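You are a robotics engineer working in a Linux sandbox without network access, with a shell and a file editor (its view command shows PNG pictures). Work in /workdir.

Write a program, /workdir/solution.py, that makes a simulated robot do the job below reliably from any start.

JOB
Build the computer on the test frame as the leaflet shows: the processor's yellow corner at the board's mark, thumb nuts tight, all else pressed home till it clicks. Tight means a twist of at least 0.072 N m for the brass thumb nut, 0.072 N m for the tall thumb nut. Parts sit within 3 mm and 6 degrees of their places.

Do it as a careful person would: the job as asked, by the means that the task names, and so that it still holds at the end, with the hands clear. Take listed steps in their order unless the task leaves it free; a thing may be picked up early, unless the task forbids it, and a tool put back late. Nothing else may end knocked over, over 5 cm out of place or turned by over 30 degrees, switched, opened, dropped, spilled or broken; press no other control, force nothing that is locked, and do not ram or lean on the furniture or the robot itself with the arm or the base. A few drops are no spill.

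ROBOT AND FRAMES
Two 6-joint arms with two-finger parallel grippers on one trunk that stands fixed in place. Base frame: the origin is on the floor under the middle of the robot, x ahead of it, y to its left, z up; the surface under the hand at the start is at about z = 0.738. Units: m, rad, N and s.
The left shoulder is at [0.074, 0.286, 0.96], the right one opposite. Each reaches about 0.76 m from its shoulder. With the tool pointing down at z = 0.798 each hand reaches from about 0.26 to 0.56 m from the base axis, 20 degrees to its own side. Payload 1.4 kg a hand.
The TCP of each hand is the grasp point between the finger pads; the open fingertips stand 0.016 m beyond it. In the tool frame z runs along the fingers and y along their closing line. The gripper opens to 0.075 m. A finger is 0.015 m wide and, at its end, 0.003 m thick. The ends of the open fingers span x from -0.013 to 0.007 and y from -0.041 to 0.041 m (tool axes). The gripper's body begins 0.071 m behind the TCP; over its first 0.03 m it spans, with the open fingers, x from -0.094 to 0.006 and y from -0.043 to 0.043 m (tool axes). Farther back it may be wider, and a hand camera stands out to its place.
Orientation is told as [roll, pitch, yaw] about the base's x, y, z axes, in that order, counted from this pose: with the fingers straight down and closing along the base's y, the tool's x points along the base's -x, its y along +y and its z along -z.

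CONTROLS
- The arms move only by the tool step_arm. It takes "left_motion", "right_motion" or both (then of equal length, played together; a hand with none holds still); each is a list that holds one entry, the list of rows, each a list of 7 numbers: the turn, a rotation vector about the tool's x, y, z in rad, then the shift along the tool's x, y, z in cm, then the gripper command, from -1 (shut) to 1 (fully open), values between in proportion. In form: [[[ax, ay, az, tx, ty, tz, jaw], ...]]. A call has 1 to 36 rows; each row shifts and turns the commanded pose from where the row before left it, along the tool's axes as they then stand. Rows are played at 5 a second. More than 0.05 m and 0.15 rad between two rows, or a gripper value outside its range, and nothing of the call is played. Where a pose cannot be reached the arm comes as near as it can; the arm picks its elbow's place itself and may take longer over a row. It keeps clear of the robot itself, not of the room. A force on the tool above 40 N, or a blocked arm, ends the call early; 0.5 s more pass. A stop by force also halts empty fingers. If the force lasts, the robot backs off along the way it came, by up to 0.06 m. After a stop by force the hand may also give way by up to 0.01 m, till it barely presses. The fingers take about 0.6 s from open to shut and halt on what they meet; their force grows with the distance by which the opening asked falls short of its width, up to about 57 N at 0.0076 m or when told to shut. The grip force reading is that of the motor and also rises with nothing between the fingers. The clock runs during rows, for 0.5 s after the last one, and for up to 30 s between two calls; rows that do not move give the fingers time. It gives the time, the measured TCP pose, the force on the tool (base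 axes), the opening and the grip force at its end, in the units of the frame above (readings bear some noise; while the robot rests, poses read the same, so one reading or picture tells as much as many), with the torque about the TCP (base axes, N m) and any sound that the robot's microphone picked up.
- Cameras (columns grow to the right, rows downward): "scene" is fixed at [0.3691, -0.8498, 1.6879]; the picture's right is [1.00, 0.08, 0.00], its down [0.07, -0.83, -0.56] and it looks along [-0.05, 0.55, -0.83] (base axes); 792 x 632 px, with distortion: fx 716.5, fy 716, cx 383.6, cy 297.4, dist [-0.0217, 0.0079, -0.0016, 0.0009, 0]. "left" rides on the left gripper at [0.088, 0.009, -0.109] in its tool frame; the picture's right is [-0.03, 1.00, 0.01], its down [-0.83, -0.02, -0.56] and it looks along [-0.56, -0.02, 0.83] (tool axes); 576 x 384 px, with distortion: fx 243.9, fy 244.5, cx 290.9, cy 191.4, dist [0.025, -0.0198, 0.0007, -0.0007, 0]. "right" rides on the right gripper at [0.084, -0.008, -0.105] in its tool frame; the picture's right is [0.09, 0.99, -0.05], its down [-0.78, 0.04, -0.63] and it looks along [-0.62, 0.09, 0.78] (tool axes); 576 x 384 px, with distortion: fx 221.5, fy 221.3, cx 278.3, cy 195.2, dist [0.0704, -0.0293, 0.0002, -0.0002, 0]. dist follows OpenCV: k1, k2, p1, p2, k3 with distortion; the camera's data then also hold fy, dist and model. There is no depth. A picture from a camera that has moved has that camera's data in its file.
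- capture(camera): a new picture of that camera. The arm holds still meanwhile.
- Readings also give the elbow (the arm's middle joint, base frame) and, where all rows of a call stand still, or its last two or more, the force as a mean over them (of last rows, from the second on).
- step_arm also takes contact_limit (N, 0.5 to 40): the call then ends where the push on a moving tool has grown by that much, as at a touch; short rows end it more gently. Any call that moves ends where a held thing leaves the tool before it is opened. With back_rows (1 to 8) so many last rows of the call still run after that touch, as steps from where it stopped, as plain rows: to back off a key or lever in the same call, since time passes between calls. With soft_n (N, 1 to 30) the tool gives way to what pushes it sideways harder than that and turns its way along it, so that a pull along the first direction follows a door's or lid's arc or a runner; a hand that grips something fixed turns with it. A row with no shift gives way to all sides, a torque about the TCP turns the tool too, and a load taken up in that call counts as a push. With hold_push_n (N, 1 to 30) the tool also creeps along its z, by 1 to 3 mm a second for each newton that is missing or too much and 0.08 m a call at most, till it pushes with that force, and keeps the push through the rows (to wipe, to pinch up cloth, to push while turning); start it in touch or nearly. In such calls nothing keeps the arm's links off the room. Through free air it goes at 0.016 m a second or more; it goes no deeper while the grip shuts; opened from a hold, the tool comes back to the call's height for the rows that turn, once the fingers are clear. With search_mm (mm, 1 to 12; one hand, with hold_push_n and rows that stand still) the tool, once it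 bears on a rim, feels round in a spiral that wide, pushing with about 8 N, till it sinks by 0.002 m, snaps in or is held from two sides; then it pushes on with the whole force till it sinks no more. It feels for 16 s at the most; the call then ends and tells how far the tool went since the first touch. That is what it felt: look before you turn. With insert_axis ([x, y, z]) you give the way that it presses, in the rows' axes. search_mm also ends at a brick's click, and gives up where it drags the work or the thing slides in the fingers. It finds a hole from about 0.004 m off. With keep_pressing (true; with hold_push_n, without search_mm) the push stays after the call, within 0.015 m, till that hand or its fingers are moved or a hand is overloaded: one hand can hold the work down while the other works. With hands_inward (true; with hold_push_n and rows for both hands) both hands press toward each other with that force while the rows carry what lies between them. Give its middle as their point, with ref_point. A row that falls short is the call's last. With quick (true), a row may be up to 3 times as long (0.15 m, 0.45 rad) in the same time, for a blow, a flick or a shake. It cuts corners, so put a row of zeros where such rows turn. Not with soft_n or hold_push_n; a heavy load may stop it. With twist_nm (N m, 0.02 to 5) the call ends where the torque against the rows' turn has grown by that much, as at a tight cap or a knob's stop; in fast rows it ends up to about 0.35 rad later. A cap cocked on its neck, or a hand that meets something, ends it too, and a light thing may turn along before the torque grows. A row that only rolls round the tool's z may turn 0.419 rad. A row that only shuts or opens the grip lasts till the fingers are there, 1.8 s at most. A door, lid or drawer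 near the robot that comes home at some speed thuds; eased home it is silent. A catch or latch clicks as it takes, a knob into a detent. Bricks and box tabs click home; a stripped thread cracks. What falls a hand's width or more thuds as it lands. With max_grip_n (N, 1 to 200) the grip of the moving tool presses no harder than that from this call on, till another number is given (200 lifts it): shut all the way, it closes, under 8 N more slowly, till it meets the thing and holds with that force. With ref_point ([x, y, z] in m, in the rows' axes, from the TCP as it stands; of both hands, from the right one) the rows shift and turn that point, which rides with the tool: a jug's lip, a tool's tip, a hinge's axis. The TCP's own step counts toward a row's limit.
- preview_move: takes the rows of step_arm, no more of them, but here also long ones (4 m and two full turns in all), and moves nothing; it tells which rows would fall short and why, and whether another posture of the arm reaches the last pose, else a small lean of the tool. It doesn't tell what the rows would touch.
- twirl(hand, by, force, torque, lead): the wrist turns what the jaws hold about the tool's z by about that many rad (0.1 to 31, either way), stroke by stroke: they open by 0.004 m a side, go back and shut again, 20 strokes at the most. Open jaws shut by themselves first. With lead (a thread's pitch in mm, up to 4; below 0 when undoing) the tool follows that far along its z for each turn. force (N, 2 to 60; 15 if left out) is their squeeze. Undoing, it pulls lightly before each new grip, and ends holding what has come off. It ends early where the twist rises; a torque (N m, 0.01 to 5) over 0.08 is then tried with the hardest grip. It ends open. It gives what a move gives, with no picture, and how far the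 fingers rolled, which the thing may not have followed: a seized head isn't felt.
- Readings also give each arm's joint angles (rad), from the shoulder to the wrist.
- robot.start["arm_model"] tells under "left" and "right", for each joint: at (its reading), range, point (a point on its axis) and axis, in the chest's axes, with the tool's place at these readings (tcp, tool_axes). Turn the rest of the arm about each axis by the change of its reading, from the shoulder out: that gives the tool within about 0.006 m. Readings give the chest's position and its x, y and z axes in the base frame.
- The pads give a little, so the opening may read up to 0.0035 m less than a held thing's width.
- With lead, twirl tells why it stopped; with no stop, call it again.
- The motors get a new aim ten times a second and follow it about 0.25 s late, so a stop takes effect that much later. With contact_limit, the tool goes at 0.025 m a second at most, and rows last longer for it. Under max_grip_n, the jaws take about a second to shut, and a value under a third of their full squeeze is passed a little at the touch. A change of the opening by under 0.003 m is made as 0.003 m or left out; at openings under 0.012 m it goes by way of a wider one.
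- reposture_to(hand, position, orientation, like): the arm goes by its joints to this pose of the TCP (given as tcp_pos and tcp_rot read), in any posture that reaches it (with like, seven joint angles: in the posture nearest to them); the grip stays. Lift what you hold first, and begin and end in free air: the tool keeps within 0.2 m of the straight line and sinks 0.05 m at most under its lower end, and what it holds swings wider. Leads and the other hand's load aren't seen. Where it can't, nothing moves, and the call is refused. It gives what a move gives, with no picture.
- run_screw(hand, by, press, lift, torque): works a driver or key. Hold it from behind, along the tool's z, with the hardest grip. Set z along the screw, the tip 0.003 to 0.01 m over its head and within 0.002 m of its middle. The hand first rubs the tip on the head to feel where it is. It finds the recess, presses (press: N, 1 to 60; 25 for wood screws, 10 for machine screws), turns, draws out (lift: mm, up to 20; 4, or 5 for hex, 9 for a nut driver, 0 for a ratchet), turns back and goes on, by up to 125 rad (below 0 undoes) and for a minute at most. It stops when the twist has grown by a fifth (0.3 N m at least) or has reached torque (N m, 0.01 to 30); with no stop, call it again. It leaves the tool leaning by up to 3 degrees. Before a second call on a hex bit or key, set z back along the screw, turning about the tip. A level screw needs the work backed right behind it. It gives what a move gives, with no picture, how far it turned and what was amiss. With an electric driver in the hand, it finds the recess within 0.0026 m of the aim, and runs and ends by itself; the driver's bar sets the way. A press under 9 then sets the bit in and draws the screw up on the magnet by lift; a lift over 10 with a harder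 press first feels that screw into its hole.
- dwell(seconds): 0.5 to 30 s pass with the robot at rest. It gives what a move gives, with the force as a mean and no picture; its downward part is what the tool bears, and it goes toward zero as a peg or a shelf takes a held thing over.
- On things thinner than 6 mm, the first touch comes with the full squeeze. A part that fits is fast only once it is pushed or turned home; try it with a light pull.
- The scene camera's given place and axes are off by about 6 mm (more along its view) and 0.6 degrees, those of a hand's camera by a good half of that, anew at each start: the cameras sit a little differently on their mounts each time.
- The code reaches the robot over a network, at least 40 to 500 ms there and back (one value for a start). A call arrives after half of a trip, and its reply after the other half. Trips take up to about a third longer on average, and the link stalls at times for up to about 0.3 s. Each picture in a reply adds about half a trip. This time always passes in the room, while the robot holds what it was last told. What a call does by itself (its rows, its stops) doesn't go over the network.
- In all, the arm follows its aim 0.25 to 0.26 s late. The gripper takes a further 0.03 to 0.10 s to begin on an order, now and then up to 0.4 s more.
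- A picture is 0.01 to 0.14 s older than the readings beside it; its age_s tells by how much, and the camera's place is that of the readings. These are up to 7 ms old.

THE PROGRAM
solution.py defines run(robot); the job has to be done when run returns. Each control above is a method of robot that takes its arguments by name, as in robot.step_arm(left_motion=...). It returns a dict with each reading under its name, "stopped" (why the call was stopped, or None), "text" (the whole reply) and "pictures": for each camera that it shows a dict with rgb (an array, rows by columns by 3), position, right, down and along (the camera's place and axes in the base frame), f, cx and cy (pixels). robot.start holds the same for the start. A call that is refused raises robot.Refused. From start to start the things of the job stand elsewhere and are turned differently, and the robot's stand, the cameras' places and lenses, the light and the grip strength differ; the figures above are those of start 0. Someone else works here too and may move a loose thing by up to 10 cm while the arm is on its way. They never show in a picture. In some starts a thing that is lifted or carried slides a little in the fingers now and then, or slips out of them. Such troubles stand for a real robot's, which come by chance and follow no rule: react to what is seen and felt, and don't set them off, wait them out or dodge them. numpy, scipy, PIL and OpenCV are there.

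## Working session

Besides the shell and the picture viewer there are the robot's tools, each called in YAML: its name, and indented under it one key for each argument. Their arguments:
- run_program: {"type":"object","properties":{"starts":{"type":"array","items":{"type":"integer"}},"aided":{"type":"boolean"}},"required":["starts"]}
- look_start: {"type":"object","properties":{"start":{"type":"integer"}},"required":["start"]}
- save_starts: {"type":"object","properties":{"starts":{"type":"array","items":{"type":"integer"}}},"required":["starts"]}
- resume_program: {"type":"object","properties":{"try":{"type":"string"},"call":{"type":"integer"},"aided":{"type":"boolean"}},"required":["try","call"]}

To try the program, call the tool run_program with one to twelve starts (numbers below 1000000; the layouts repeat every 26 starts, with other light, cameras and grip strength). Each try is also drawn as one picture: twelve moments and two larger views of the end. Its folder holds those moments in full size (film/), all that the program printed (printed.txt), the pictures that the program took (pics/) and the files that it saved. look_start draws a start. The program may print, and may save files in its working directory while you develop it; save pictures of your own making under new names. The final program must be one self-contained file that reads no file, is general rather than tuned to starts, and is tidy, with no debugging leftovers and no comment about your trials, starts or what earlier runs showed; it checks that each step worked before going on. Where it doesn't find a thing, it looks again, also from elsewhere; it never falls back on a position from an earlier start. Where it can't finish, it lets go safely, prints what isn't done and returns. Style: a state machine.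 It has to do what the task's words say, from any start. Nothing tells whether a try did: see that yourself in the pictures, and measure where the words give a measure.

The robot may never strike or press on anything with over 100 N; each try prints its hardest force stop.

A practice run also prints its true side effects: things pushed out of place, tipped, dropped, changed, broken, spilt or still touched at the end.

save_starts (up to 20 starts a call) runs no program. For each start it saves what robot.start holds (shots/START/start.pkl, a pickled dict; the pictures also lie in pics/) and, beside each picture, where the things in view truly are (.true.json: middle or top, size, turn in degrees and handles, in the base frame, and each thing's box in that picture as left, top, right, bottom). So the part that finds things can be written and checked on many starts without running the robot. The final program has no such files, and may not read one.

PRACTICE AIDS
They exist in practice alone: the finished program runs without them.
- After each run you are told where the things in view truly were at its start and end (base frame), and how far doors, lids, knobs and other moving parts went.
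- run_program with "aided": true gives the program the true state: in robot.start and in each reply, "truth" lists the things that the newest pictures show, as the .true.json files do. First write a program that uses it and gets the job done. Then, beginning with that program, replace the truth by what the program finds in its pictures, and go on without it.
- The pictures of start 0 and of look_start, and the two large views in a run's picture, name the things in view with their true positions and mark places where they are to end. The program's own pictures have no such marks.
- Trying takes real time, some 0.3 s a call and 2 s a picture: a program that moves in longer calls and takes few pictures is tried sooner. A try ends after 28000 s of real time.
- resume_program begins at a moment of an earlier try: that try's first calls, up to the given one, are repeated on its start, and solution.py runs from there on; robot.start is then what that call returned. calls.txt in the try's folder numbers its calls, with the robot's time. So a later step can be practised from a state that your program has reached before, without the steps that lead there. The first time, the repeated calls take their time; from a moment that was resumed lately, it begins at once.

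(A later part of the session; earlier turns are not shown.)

```bash
cd /workdir; wc -l src/*; cat src/k_finding.py
```

```text
   107 src/a_geometry.py
   138 src/b_solids.py
   236 src/c_parts.py
   358 src/d_vision.py
     9 src/doc.txt
    63 src/e_kinematics.py
   118 src/f_estimate.py
   247 src/g_arm.py
   203 src/h_world.py
   177 src/i_motion.py
   321 src/j_transfer.py
   291 src/k_finding.py
   631 src/l_handling.py
   349 src/m_machine.py
  3248 total


# ---------------------------------------------------------------------------------------------
# Finding the parts and the free table
# ---------------------------------------------------------------------------------------------

class Sighting:
    """A place in a view that looks like a part of some kind, lying in the pose `rest`. Where the part is expected,
    a good outline counts even if the colours do not show."""

    def __init__(self, world, view, kind, rest, wobble, expected=False):
        self.view, self.rest, self.wobble = view, rest, wobble
        shape, others, eye = kind.shape.scaled(world.size), world.bodies(view), inverse(view.arm.camera().T)
        self.place, step = apply(rest, shape.middle[None])[0], shape.radius / MM / 8 + 1
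        self.extent = np.cov(apply(rest, shape.corners).T)
        doubt = play(rest, shift(self.place), (2 + wobble, 2 + wobble, 6), (step, step, 4))
        pixels = step * MM * view.focal[0] / norm((eye @ rest)[:3, 3])
        self.fit = Fit(view, shape, eye @ rest, doubt, others, [reach for reach in (20, 10, 5) if reach < 2.5 * pixels] + [3, 2])
        self.colour = colour_match(view, shape, self.fit.pose, others) if self.fit.quality > 0.3 else 0
        self.colour = max(self.colour, 0.4) if expected and self.fit.quality > 0.5 else self.colour
        self.score = self.fit.quality * self.colour * min(self.fit.length / 50, 1) ** 0.5


def spot(world, view, things, strayed):
    """The likeliest sightings of parts of one kind. One that has strayed may lie on another face, or off its holder."""
    kind, open_pixels = things[0].kind, view.uncovered(world.bodies(view, world.of_kind(TRAY, CARRIER)))
    ground = view.wooden(view.features) | (open_pixels > view.uncovered(world.bodies(view)))
    for perch, count in ({kind.perch: kind.usual_rests} | ({0.0: len(kind.rests)} if strayed else {})).items():
        level = world.level + perch * world.size
        poses = likely_poses(view, view.arm.camera().T, kind, world.size, range(count), level, open_pixels, ground)
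        for rest in itertools.islice(poses, (len(things) + 1) * count):
            yield Sighting(world, view, kind, rest, kind.wobble)


def strongest_groups(world, sightings):
    """Yields the sightings that agree on a pose, the best first, and their weight: the likeliest pose of each place."""
    places, extents = np.array([s.place for s in sightings]), np.array([s.extent.ravel() for s in sightings])
    doubts = np.array([np.trace(world.belief.covariance(world.seen_from(s.view, world.belief.certain(s.rest)).J)[3:, 3:])
                       for s in sightings])
    votes = np.array([sighting.score ** 2 for sighting in sightings])
    while votes.any():
        together = norm(places[:, None] - places) < 0.008 + 2 * np.sqrt(doubts[:, None] + doubts)
        alike = together & (norm(extents[:, None] - extents) < 0.5 * norm(extents)) & (abs(places[:, None, 2] - places[:, 2]) < 0.003)
        weights = np.sqrt(alike @ votes) * (votes > 0)
        yield sorted(itertools.compress(sightings, alike[weights.argmax()] * votes), key=lambda one: -one.score), weights.max()
        votes[together[weights.argmax()]] = 0


def adopt(world, thing, group):
    """Take a group of sightings for a thing. Yields views with fits that agree on the thing's axes."""
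    thing.attach(world.table, world.table.placed() @ (inverse(world.table.T) @ group[0].rest))
    tilt = thing.wobble = group[0].wobble
    thing.pose.loosen(thing.play(shift(thing.middle), (tilt, tilt, 20), (60, 60, 0.4 + tilt / 5)))
    thing.evidence[:] = 0
    labels = (thing.lookalikes[:, None] @ thing.kind.turns).reshape(-1, 4, 4)
    for sighting in group:
        view, angles = sighting.view, norm(to_twist(inverse(thing.T) @ sighting.rest @ labels)[:, :3])
        fit = Fit(view, thing.shape, sighting.fit.pose @ labels[angles.argmin()], thing.play(shift(thing.middle), 2, 4),
                  world.bodies(view, [thing]))
        if angles.min() < 0.4 and fit.quality > 0.35:
            yield view, thing, fit


def confirm(world, thing, views):
    """Settle which way round a newly found thing lies. Returns views with fits that bear it out; none if most deny it."""
    for settled in (False, True):
        seen, denials = [], 0
        for view in views:
            doubt, others = thing.play(shift(thing.middle), 1.5, 3), world.bodies(view, [thing])
            fit = Fit(view, thing.shape, inverse(view.arm.camera().T) @ thing.T, doubt, others)
            if fit.length > 15 and fit.quality > 0.4:
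                seen.append((view, thing, fit if settled else world.tell_apart(view, thing, fit, doubt, others)))
            denials += fit.length > 40 and fit.quality < 0.25
    return seen if len(seen) > denials else []


def sightings_of(world, views, things, strayed=False):
    return [sighting for view in views for sighting in spot(world, view, things, strayed) if sighting.score > 0.1]


def whereabouts(world, views, kind):
    """Roughly where pictures most surely show a part of some kind. None if they show none."""
    group, weight = next(strongest_groups(world, sightings_of(world, views, world.of_kind(kind))), ([], 0))
    return group[0].place if weight > 0.2 else None


def discover(world, views, wanted, strayed=False, near=None):
    """Look in pictures for those of some things that are missing."""
    claims = {}
    for kind in dict.fromkeys(thing.kind for thing in wanted if not thing.parent):
        missing = [thing for thing in wanted if thing.kind is kind and not thing.parent]
        sightings = [one for one in sightings_of(world, views, missing, strayed) if near is None or norm(one.place - near) < 0.13]
        claims |= {thing: group for thing, (group, weight) in zip(missing, strongest_groups(world, sightings)) if weight > 0.2}
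    establish(world, views, claims)


def establish(world, views, claims):
    """Give things the poses of their groups of sightings, where the views bear that out. Learn the arms' errors on the way."""
    def measure():
        for view, thing, fit in fits:
            seen = world.seen_from(view, thing.placed())
            fit.resize(thing.shape)
            J, miss, information = world.reading(seen, fit)
            yield J, miss, blunted(information, play(seen.T, np.eye(4), 0.2, 1))

    fits = [fit for thing, group in claims.items() for fit in adopt(world, thing, group)]
    world.belief.adjust(measure)
    fits = []
    for thing in claims:
        thing.weight = norm([one.score for one in claims[thing]])  #DBG
        confirmed = confirm(world, thing, views)
        fits += confirmed
        thing.parent = thing.parent if confirmed else None
    world.belief.P = world.belief.adjust(measure)
    for thing in claims:
        if thing.kind is PROCESSOR and thing.parent and thing.T[2, 3] > world.level + 0.006 and thing.wobble < 1:
            world.of_kind(CARRIER)[0].attach(world.table, thing.placed() @ world.sized((0, 0, -11.2)))
    lodge(world, world.of_kind(TRAY)[0])


def slot_in(tray, module):
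    """Each long slot of the stand takes just one module. One in the outer slot tells which way round the stand is."""
    along, across = module.pose.T[:2, 3]
    module.pose.T = shift((-along, 0, 0)) @ module.pose.T
    module.evidence *= abs(along) < 0.006
    if sum(rider.kind is MEMORY and abs(rider.pose.T[1, 3] - across) < 0.015 for rider in tray.riders()) > 1:
        module.lose()
    elif abs(across) > 0.031:
        tray.relabel(tray.lookalikes[int(across < 0)])
        tray.evidence[1] = -300


def lodge(world, tray):
    """Parts that stand on the slotted stand move with it."""
    for thing in world.of_kind(MEMORY, STICK):
        if tray.found and thing.parent is world.table and angle_from_up(thing.T[:3, 2]) < 0.3:
            if (abs((inverse(tray.T) @ thing.T)[:2, 3]) < tray.shape.high[:2] + 0.008).all():
                thing.attach(tray, covariance=spread((1.5, 0.1, 1), (2, 2, 0.1)), seated=True)
                if thing.kind is MEMORY and abs(thing.pose.T[0, 0]) > 0.98:
                    slot_in(tray, thing)


class Chart:
    """Map of the table top: how far each place is from its edge, and from anything large that is not a part."""

    CELL, CORNER, SHAPE = 0.01, np.array([-0.2, -1.1]), (160, 220)

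    def __init__(self, world, views):
        places = np.argwhere(np.ones(self.SHAPE)) * self.CELL + self.CORNER
        looks, votes = np.zeros((2, *self.SHAPE))
        for view in views:
            seen = apply(inverse(view.arm.camera().T), np.c_[places, np.full(len(places), world.level)])
            cells = view.cells(view.project(seen).reshape(*self.SHAPE, 2))
            shown = view.uncovered(world.bodies(view))[cells]
            looks += shown
            votes += shown * view.wooden(view.features[cells])
        wood = np.uint8(votes > 0.3 * looks)
        _, pieces, sizes, _ = cv2.connectedComponentsWithStats(cv2.erode(wood, np.ones((3, 3))))
        largest = np.argwhere(pieces == 1 + sizes[1:, cv2.CC_STAT_AREA].argmax())
        parts = np.transpose(self.cells(np.array([thing.middle for thing in world.known()])))
        top = cv2.fillConvexPoly(np.zeros_like(wood), cv2.convexHull(np.int32(np.vstack([largest, parts])[:, ::-1])), 1)
        strange = cv2.morphologyEx(top * (1 - wood) * (looks > 0), cv2.MORPH_OPEN, cv2.getStructuringElement(cv2.MORPH_ELLIPSE, (7, 7)))
        strange = cv2.dilate(strange, np.ones((5, 5))) * (1 - wood) * (looks > 0)
        self.to_edge, self.to_strange = ((cv2.distanceTransform(mask, cv2.DIST_L2, 5) - 0.5) * self.CELL for mask in (top, 1 - strange))

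    def room(self, points):
        """How far points lie within the part of the top that is known to be bare."""
        return np.minimum(self.to_edge, self.to_strange)[self.cells(points)]

    def cells(self, points):
        whole = np.clip((points[..., :2] - self.CORNER) / self.CELL + 0.5, 0, np.array(self.SHAPE) - 1).astype(int)
        return whole[..., 0], whole[..., 1]


# ---------------------------------------------------------------------------------------------
# Finding a part that has fallen, and may lie on anything and in any way
# ---------------------------------------------------------------------------------------------

@functools.cache
def surface(kind):
    """Points all over the outside of a part, from its middle; their normals; and their materials."""
    shape, points, faces = kind.shape, [], []
    for axes in ORIENTATIONS[:60, :3, :3]:
        eye, rays = -20 * shape.radius * axes[2], np.c_[square_grid(16), np.full(256, 20)] @ axes
        nearness, face = shape.cast(shape.middle + eye, rays)
        met = (nearness > 0) & (shape.material[face] != MATERIAL["shade"])
        points += list(eye + rays[met] / nearness[met, None])
        faces += list(face[met])
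    points, faces, some = np.array(points), np.array(faces), np.random.default_rng(0).permutation(len(faces))[:400]
    return np.float32(points[some]), np.float32(shape.normals[faces[some]]), shape.material[faces[some]]


class Clues:
    """How much better each material of a part explains each pixel of a view than what is known to be there does."""

    def __init__(self, world, view, kind):
        def enlarged(image):
            return cv2.resize(np.float32(image), tuple(map(int, view.size)), interpolation=cv2.INTER_NEAREST)

        def around(mask):
            return enlarged(cv2.dilate(np.uint8(mask), None))

        self.view, self.camera = view, view.arm.camera().T
        points, self.normals, materials = surface(kind)
        self.points, (materials, self.layers) = points * np.float32(world.size), np.unique(materials, return_inverse=True)
        pixels = np.stack(np.meshgrid(*(np.arange(1, size, 3) for size in view.size)), -1)
        body, _, shown, nearness = view.cast(world.bodies(view), pixels)
        rays = view.rays(pixels) @ self.camera[:3, :3].T
        table = np.maximum(rays[..., 2] / (world.level - self.camera[2, 3]), 0.1)
        familiar = enlarged((body >= 0) | (world.chart.room(self.camera[:3, 3] + rays / table[..., None]) > 0.006))
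        familiar *= 1 - around(np.isin(body, range(len(view.hands) + 1)))
        known = np.max([around(shown == one) * view.odds(view.features, one) for one in np.unique(shown)], 0)
        gains = [np.log((view.odds(view.features, one) + 1) / (known + 1.5)) for one in materials]
        self.gains = np.stack([np.clip(gain, -2, 2 * familiar) for gain in gains], -1)
        self.depth = (enlarged(1 / np.maximum(nearness, table)) + 0.005) * view.valid
        self.width = kind.shape.radius * view.focal[0] / (self.camera[2, 3] - world.level + 0.04)

    def at(self, image, points, layers):
        """The values of an image at points in the camera's axes; zero where they do not show."""
        rows, columns = self.view.cells(self.view.project(points))
        return image[rows, columns, layers] * (abs(points[..., 2]) < self.depth[rows, columns])

    def for_places(self, places):
        blobs = cv2.GaussianBlur((self.gains * np.bincount(self.layers)).max(-1, initial=0), (0, 0), 0.25 * self.width)
        return self.at(np.sqrt(blobs)[..., None] - 2, apply(inverse(self.camera), places), 0)

    def for_poses(self, poses, count):
        """How well poses of the part's middle suit the view, judged at some of its points."""
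        seen = np.float32(inverse(self.camera) @ poses)
        facing = np.float32(unit(inverse(seen)[..., :3, 3])) @ self.normals[:count].T
        return (self.at(self.gains, apply(seen, self.points[:count]), self.layers[:count]) * np.maximum(facing, 0)).mean(-1)


def nearest_to(clues, place):
    """Those of some clues that show a place best."""
    return sorted((one for one in clues if one.for_places(place[None])[0]), key=lambda one: norm(one.camera[:3, 3] - place))[:7]


def bred_poses(clues, kind, place):
    """A few different poses of a part's middle about a place, bred from random ones to suit the clues; with their scores."""
    poses, random = shift(place) @ ORIENTATIONS.reshape(-1, 10, 4, 4), np.random.default_rng(0)
    for scatter, kept in zip(np.geomspace(0.4, 0.03, 24), np.geomspace(50, 4, 24).astype(int)):
        scores = sum(one.for_poses(poses, 120 if kept > 12 else 400) for one in clues)
        order = np.argsort(-scores.max(1))
        best, scores = poses[order, scores.argmax(1)[order]], scores.max(1)[order]
        alike = np.einsum("aij,btij->abt", best[:, :3, :3], (best[:, None] @ kind.turns)[..., :3, :3]).max(-1) > 2.85
        keep = np.flatnonzero(~np.tril(alike, -1).any(1))[:kept]
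        turns, shifts = random.normal(size=(2, 24, 3)) * np.linspace(0, scatter, 24)[:, None]
        poses = best[keep, None] @ pose(Rotation.from_rotvec(turns).as_matrix(), shifts * kind.shape.radius / 2)
    return zip(scores[keep], best[keep])


def fallen_poses(world, clues, kind):
    """The poses of a part that the clues speak for most."""
    step, found = 0.003 + kind.shape.radius / 5, []
    places = np.mgrid[0.1:0.9:step, -0.8:0.8:step, 0.004:0.09:step].reshape(3, -1).T + world.level * UP
    places = places[world.chart.room(places) > 0]
    votes = sum(one.for_places(places) for one in clues)
    while len(found) < 24 and votes.max() > 0:
        place = places[votes.argmax()]
        votes[norm(places - place) < kind.shape.radius] = 0
        found += bred_poses(nearest_to(clues, place), kind, place)
    found.sort(key=lambda entry: -entry[0])
    return [T @ shift(-kind.shape.middle * world.size) for score, T in found[:10] if score > 0.3 * found[0][0]]


def consensus(world, clues, thing, T, tilt):
    """Sightings of a part in the one pose near T that suits all views best, and their weight. It may tilt by so many degrees."""
    middle = shift(apply(T, thing.shape.middle[None])[0])
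    views = [one.view for one in nearest_to(clues, middle[:3, 3])]
    for wobble in (tilt, tilt / 3):
        H, g = np.linalg.inv(play(T, middle, (wobble + 0.01, wobble + 0.01, 10), (10, 10, wobble / 2 + 0.01))), np.zeros(6)
        for one in (Sighting(world, view, thing.kind, T, wobble) for view in views):
            information = blunted(one.fit.information, play(T, middle, 1.5, 2.5)) * one.score
            H, g = H + information, g + information @ to_twist(inverse(T) @ one.view.arm.camera().T @ one.fit.pose)
        T = T @ from_twist(np.linalg.solve(H, g))
    group = sorted((Sighting(world, view, thing.kind, T, 0, expected=True) for view in views), key=lambda one: -one.score)
    for one in group:
        one.wobble = min(tilt, 6)
    return sum(one.score * one.fit.quality - 0.04 * min(one.fit.length / 50, 1) for one in group), group


def best_guess(world, views, thing):
    """The likeliest group of sightings of a part that has strayed, and its weight. Lying flat on the table counts for more."""
    clues, kind = [Clues(world, view, thing.kind) for view in views], thing.kind
    resting = sorted(sightings_of(world, views, [thing], True), key=lambda one: -one.score)[:6]
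    guesses = [(1.2, one.rest, kind.wobble) for one in resting]
    guesses += [(1, T, 10) for T in [*fallen_poses(world, clues, kind), thing.hint] if T is not None]
    results = [(favour, *consensus(world, clues, thing, T, tilt)) for favour, T, tilt in guesses]
    thing.guesses = results  #DBG
    return max(((favour * weight, group) for favour, weight, group in results), key=lambda result: result[0], default=(0, []))
```

```bash
cd /workdir; cat src/m_machine.py
```

```text
# ---------------------------------------------------------------------------------------------
# The job, as a state machine
# ---------------------------------------------------------------------------------------------

# The leaflet's steps: the part, what it goes on, and where (mm at full size).
STEPS = [(BOARD, FRAME, (0, 0, 25.2)),
         *[(BRASS_NUT, FRAME, (x, y, 26.8)) for x, y in STUDS],
         (PROCESSOR, BOARD, (-5, 12, 4.5)),
         (STORAGE, BOARD, (68.5, 16, 1.8)),
         (SINK, BOARD, (-5, 12, 8.9)),
         *[(TALL_NUT, BOARD, (x, y, 15.4)) for x, y in POSTS],
         (FAN, SINK, (0, 0, 30.3)),
         (GUARD, FAN, (0, 0, 9.6)),
         (MEMORY, BOARD, (0, -36, 2.6)),
         (MEMORY, BOARD, (0, -60, 2.6)),
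         (STICK, BOARD, (0, -78, 2.5)),
         (CARD, BOARD, (-73, 2, 1.8))]

# Hand poses for the first look round: bearing outward from the shoulder, distance, lean, side tilt and roll.
SURVEY = [(80, 0.24, -10, 0, 20), (55, 0.24, -10, 0, 0), (38, 0.40, 8, 0, -20), (20, 0.28, -8, 0, -100), (15, 0.32, -8, -12, -30),
          (15, 0.25, 12, 0, 0), (10, 0.40, 12, 10, 20), (15, 0.41, 12, 0, 100), (-20, 0.28, -8, 0, 100), (-20, 0.25, -10, 12, 25),
          (-15, 0.32, 12, 0, -100), (-15, 0.41, 0, 0, -100), (-15, 0.40, 10, -10, -20), (-42, 0.40, 8, 0, 15), (-45, 0.33, -5, 0, 0)]
PATIENCE = 12  # setbacks in one step, after which the job is given up


def look_over_table(world, swerve):
    """Pictures of the whole table. swerve (degrees) varies the places from which they are taken."""
    views = []
    for arm in world.arms:
        park(world, world.other(arm))
        arm.jaws, outward = 0.06, np.sign(SHOULDER[arm.hand][1])
        for bearing, distance, lean, side, roll in SURVEY:
            T = (shift(SHOULDER[arm.hand]) @ turn(2, outward * (bearing + swerve / 3) * DEG) @ shift((distance, 0, -0.01))
                 @ turn(1, -lean * DEG) @ turn(0, side * DEG) @ turn(2, np.clip(roll + swerve, -100, 100) * DEG) @ DOWN)
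            if Clutter.around(world, arm).gap(T, load_balls(world, arm)) > 0.02:
                travel(world, arm, T)
                views.append(world.look(arm))
    return views


class State(enum.Enum):
    SURVEY = "survey"
    CHOOSE = "choose"
    FIND = "find"
    PLAN = "plan"
    SLIDE = "slide"
    DRAG = "drag"
    TAKE = "take"
    SET_DOWN = "set_down"
    HAND_OVER = "hand_over"
    INSERT = "insert"
    CHECK = "check"
    PRESS = "press"
    TIGHTEN = "tighten"
    RECOVER = "recover"
    TIDY = "tidy"
    FINISH = "finish"
    DONE = "done"


class Builder:
    """Each state is a method that does its work and returns the next state."""

    def __init__(self, robot):
        self.world, self.mishaps = World(robot, KIT), (Setback, robot.Refused, ValueError)
        self.seats = [Seat(self.world, *step) for step in STEPS]
        self.tray, self.stick = self.world.of_kind(TRAY, STICK)
        self.seat, self.thing, self.leg, self.arm, self.surveys = self.seats[0], None, None, None, 0

    def step(self, state):
        if self.seat.setbacks > PATIENCE:
            state = State.FINISH
        try:
            return getattr(self, state.value)()
        except Moved as change:
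            print(f"{state.value}: {change}")
            self.seat.setbacks += 0.3
            return State.CHOOSE if state is State.SLIDE or self.seat.part else State.PLAN
        except self.mishaps as setback:
            print(f"{state.value}: {setback}")
            self.seat.setbacks += 1
            if state in (State.SLIDE, State.TAKE, State.HAND_OVER, State.INSERT):
                self.thing.failures[self.leg.arm.hand, self.leg.grasp] += 1
            if state is State.INSERT and clicked(self.arm):
                self.seat.part = self.thing
            return State.RECOVER

    def survey(self):
        """Look over the whole table for all that is missing."""
        world, again = self.world, self.surveys > 0
        views = look_over_table(world, 35 * np.sin(2 * self.surveys))
        self.surveys += 1
        for view in views:
            world.see_fingers(view)
        discover(world, views, world.of_kind(FRAME, BOARD, GUARD, CARD, FAN, STORAGE, SINK), again)
        discover(world, views, [self.tray], near=None if again else whereabouts(world, views, MEMORY))
        world.chart = Chart(world, views)
        close = look_round(world, self.tray.middle, 0.19, 3) if self.tray.found and not again else []
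        for kind in (MEMORY, STICK):
            discover(world, close or views, world.of_kind(kind), again)
        for kinds in ([PROCESSOR], NUTS):
            discover(world, views, world.of_kind(*kinds), again)
        world.chart = Chart(world, views + close)
        return State.CHOOSE

    def choose(self):
        """Take up the next step, with the handiest part that is free for it. The stick stands so loosely on the
        slotted stand that it is set aside before anything else is pulled out of the stand."""
        def unhandiness(thing):
            if not thing.found:
                return 10 + (thing.hint is None) - 20 * (thing.kind is MEMORY and thing.hint is not None)
            distance = norm(thing.middle - seat.T[:3, 3] * (thing.kind in NUTS))
            return -30 if isinstance(thing.parent, Arm) else distance + min(0.1 * sum(thing.failures.values()), 1)

        if self.seats[-1].done:
            return State.TIDY
        if self.seat.done:
            first, *later = [seat for seat in self.seats if not seat.done]
            alike = [seat for seat in later if seat.kind is first.kind and seat.kind in NUTS and seat.base.found]
            self.seat = min([first, *alike], key=lambda seat: remoteness(seat.T)) if alike else first
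        seat = self.seat
        if not seat.base.found:
            self.thing = seat.marks()[0]
            return State.FIND
        if seat.part:
            self.thing = seat.part
            return State.CHECK
        free = [thing for thing in self.world.of_kind(seat.kind) if all(other.part is not thing for other in self.seats)]
        for thing in free if seat.kind in (MEMORY, STICK) and self.tray.found and not seat.setbacks else ():
            thing.hint = self.tray.T if thing.hint is None else thing.hint
        self.thing = min(free, key=unhandiness)
        if self.thing.parent is self.stick.parent is self.tray or isinstance(self.stick.parent, Arm):
            self.thing = self.stick
        if self.thing.parent is self.world.table and seat.kind in NUTS:
            self.thing.lose()
        return State.PLAN if self.thing.found else State.FIND

    def find(self):
        """Look closely round the place where a part was last seen, for all that is missing there."""
        world, thing, views = self.world, self.thing, []
        for distance in (0.16, 0.23) if thing.hint is not None else ():
            place = np.r_[apply(thing.hint, thing.shape.middle[None])[0, :2], world.level + 0.015]
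            views += look_round(world, place, distance + thing.shape.radius, 2, views)
            lost = [one for one in world.things if not one.parent and one.hint is not None and norm(one.hint[:2, 3] - place[:2]) < 0.12]
            for kind in dict.fromkeys(one.kind for one in lost):
                discover(world, views, [one for one in lost if one.kind is kind], strayed=True)
            if thing.found:
                return State.PLAN if thing.kind in NUTS else State.CHOOSE
        self.seat.setbacks, thing.hint = self.seat.setbacks + 3, None
        return State.SURVEY

    def plan(self):
        """Choose hands and grasps for the part, or else bring the part, what carries it or its seat within reach."""
        world, thing, tray, work = self.world, self.thing, self.tray, self.seat.marks()[0]
        seat = next(seat for seat in [self.seat, *self.seats] if seat.kind is thing.kind)
        for one in [work, *thing.chain()] if not isinstance(thing.parent, Arm) else ():
            make_sure_of(world, one)
        level_roll(thing)
        seat.way = UPRIGHT
        shunned = [(tray.middle + 0.08 * inward(arm, tray.T), 0.15) for arm in world.arms if seat is not self.seat and tray.found]
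        route = Route(world, thing, seat.T, shunned)
        self.leg = route.first_leg()
        if isinstance(thing.parent, Arm):
            if self.leg:
                return self.onward()
            discard(world, thing)
            raise Setback(f"no way leads on with the {thing.kind.name} as it sat in the fingers")
        awkward = not self.leg or thing.kind is MEMORY and route.taking.min() > 2.2
        if awkward and thing.parent is tray and self.can_slide(tray, [(rider, rider.T) for rider in tray.riders()], 4):
            return State.SLIDE
        if thing.kind in NUTS and remoteness(seat.T) > 0.585 and self.can_slide(work, [(thing, seat.T)]):
            return State.SLIDE
        remote = route.taking.min() > (4.5 + 2 * thing.kind.weight if self.leg else 2.5) and remoteness(thing.T) > 0.56
        if (remote or np.isinf(route.taking.min())) and thing.parent is world.table and not (thing.kind.perch and self.leg):
            self.leg = dragging(world, thing) or self.leg
        if self.leg:
            return State.TAKE if self.leg.grasp else State.DRAG
        if route.taking.min() < np.inf and any(self.can_slide(work, [(thing, seat.T)], leeway) for leeway in (0.75, 4)):
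            return State.SLIDE
        self.seat.setbacks += 3
        raise Setback(f"no way brings the {thing.kind.name} to its seat")

    def can_slide(self, carrier, *aims):
        """Make it the next move to slide a thing, if that helps and can be done."""
        leg = sliding(self.world, carrier, *aims)
        if leg:
            self.thing, self.leg = carrier, leg
        return bool(leg)

    def onward(self):
        if self.leg.station is not None:
            return State.SET_DOWN
        return State.HAND_OVER if self.leg.taker else State.INSERT

    def slide(self):
        slide(self.world, self.thing, self.leg)
        self.seat.setbacks += 0.5
        return State.CHOOSE

    def drag(self):
        drag(self.world, self.thing, self.leg)
        self.seat.setbacks += 0.5
        return State.FIND

    def take(self):
        take(self.world, self.thing, self.leg)
        return self.onward()

    def set_down(self):
        set_down(self.world, self.thing, self.leg.station)
        self.seat.setbacks += 0.5
        return State.PLAN if self.thing.kind is self.seat.kind else State.CHOOSE

    def hand_over(self):
        hand_over(self.world, self.thing, self.leg)
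        self.seat.setbacks += 0.5
        return State.PLAN

    def insert(self):
        world, thing, seat = self.world, self.thing, self.seat
        self.arm, seat.way, seat.presses, seat.wound, seat.tight = self.leg.arm, self.leg.way, 0, 0.0, False
        for arm in world.arms:
            arm.heard = ""
        insert(world, thing, seat)
        seat.part = thing
        let_go(world, thing, seat.base)
        return State.CHECK

    def check(self):
        """A part is home when it has clicked or, if it has no catch, is seen to lie flush. A nut is home on two of
        three signs: it bears the twist, it lies flush, it has been given far more turns than its thread has."""
        def within(height):
            return sits(self.world, self.thing, seat, self.arm, height)

        seat, kind = self.seat, self.seat.kind
        flush, entered, overwound = 1.1 * MM + 0.15 * kind.mouth, 0.6 * kind.mouth, seat.wound > MOST_TURNS
        if kind.clicks and any(map(clicked, self.world.arms)):
            return self.complete()
        if kind in (PROCESSOR, STORAGE, FAN) and not seat.presses:
            return State.PRESS
        if kind.clicks:
            if within(entered + 1.5 * MM):
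                return State.PRESS if seat.presses < 3 - kind.handed else self.start_over()
        elif kind in NUTS:
            if seat.tight and overwound or (seat.tight or overwound) and within(flush):
                return self.complete()
            if seat.tight or not overwound and within(entered):
                return State.TIGHTEN
        elif within(flush):
            return self.complete()
        elif kind is PROCESSOR and seat.presses < 3 and within(kind.mouth + 1.5 * MM):
            return State.PRESS
        seat.part = None
        raise Setback(f"the {kind.name} does not sit on its seat")

    def start_over(self):
        """A part that will not be pressed home is taken out again."""
        print(f"check: the {self.thing.kind.name} does not click")
        self.seat.part, self.seat.setbacks = None, self.seat.setbacks + 1
        return State.PLAN

    def complete(self):
        """From now on the part moves with what it sits on; but the frame is located by the board, which hides it."""
        thing, seat = self.thing, self.seat
        tilt = 0.6 if thing.kind in (BOARD, SINK) else 0.25
        thing.attach(seat.base, seat.placed(), spread((0.05, 0.05, 0.4), (tilt, tilt, 0.3)), seated=True)
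        if thing.kind is BOARD:
            thing.attach(self.world.table)
            seat.base.attach(thing, seated=True)
            thing.home = thing.T if seat.base.home is None else seat.base.home @ inverse(seat.base.pose.T)
        seat.done = True
        return State.CHOOSE

    def press(self):
        thing, seat = self.thing, self.seat
        if not thing.kind.handed:
            thing.attach(seat.base, seat.placed() @ shift(0.3 * thing.kind.mouth * UP), spread(2, (1, 1, 1.5)))
        seat.presses += 1
        self.arm = press_home(self.world, thing, seat)
        return State.CHECK

    def tighten(self):
        world, thing, seat = self.world, self.thing, self.seat
        stroke = stroke_for(world, thing, seat)
        if not stroke and self.can_slide(seat.marks()[0], [(thing, seat.T)], 4):
            return State.SLIDE
        if not stroke:
            raise Setback(f"no hand can turn the {thing.kind.name}")
        trace('stroke', stroke[0].hand, stroke[1].lean / DEG, np.ptp(stroke[2]) / DEG)  #DBG
        self.arm = stroke[0]
        seat.tight = tighten(world, thing, seat, *stroke)
        return State.CHECK

    def recover(self):
        """Get the hands clear, and see what has become of the work and of the part."""
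        world, thing, work = self.world, self.thing, self.seat.marks()[0]
        if thing and thing is self.seat.part and isinstance(thing.parent, Arm):
            let_go(world, thing, self.seat.base)
        for arm in sorted(world.arms, key=lambda arm: bool(world.held_by(arm))):
            withdraw(world, arm)
        if not thing:
            return State.SURVEY
        well_held = isinstance(thing.parent, Arm) and holding(thing.parent, thing) and reassess(world, thing)
        if work.found and not shows(world, work, 0.26):
            work.lose()
        if isinstance(thing.parent, Arm):
            if not (work.found and well_held):
                discard(world, thing)
        elif thing is not work and thing is not self.seat.part:
            if thing.kind in (TRAY, MEMORY, STICK) and self.tray.found and not shows(world, self.tray, 0.22):
                self.tray.lose()
            if thing.found and thing is not self.tray:
                thing.lose()
            if work.found and not thing.found:
                return State.FIND
        return State.CHOOSE

    def tidy(self):
        """Slide back what has been moved from its place."""
        for thing in (self.tray, self.seat.marks()[0]):
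            if thing.home is not None and not thing.found:
                self.thing = thing
                return State.FIND
            if thing.home is not None and self.can_slide(thing):
                return State.SLIDE
        return State.FINISH

    def finish(self):
        """Lay down whatever is held, take the hands away, and say what is left undone."""
        world = self.world
        for arm in world.arms:
            try:
                withdraw(world, arm)
                if world.held_by(arm):
                    discard(world, world.held_by(arm))
                park(world, arm)
            except self.mishaps as setback:
                print(f"finish: {setback}")
        undone = [seat.kind.name for seat in self.seats if not seat.done]
        print("Not fitted: " + ", ".join(undone) if undone else "All parts are fitted.")
        return State.DONE


def run(robot):
    builder, state = Builder(robot), State.SURVEY
    while state is not State.DONE:
        state = builder.step(state)
```

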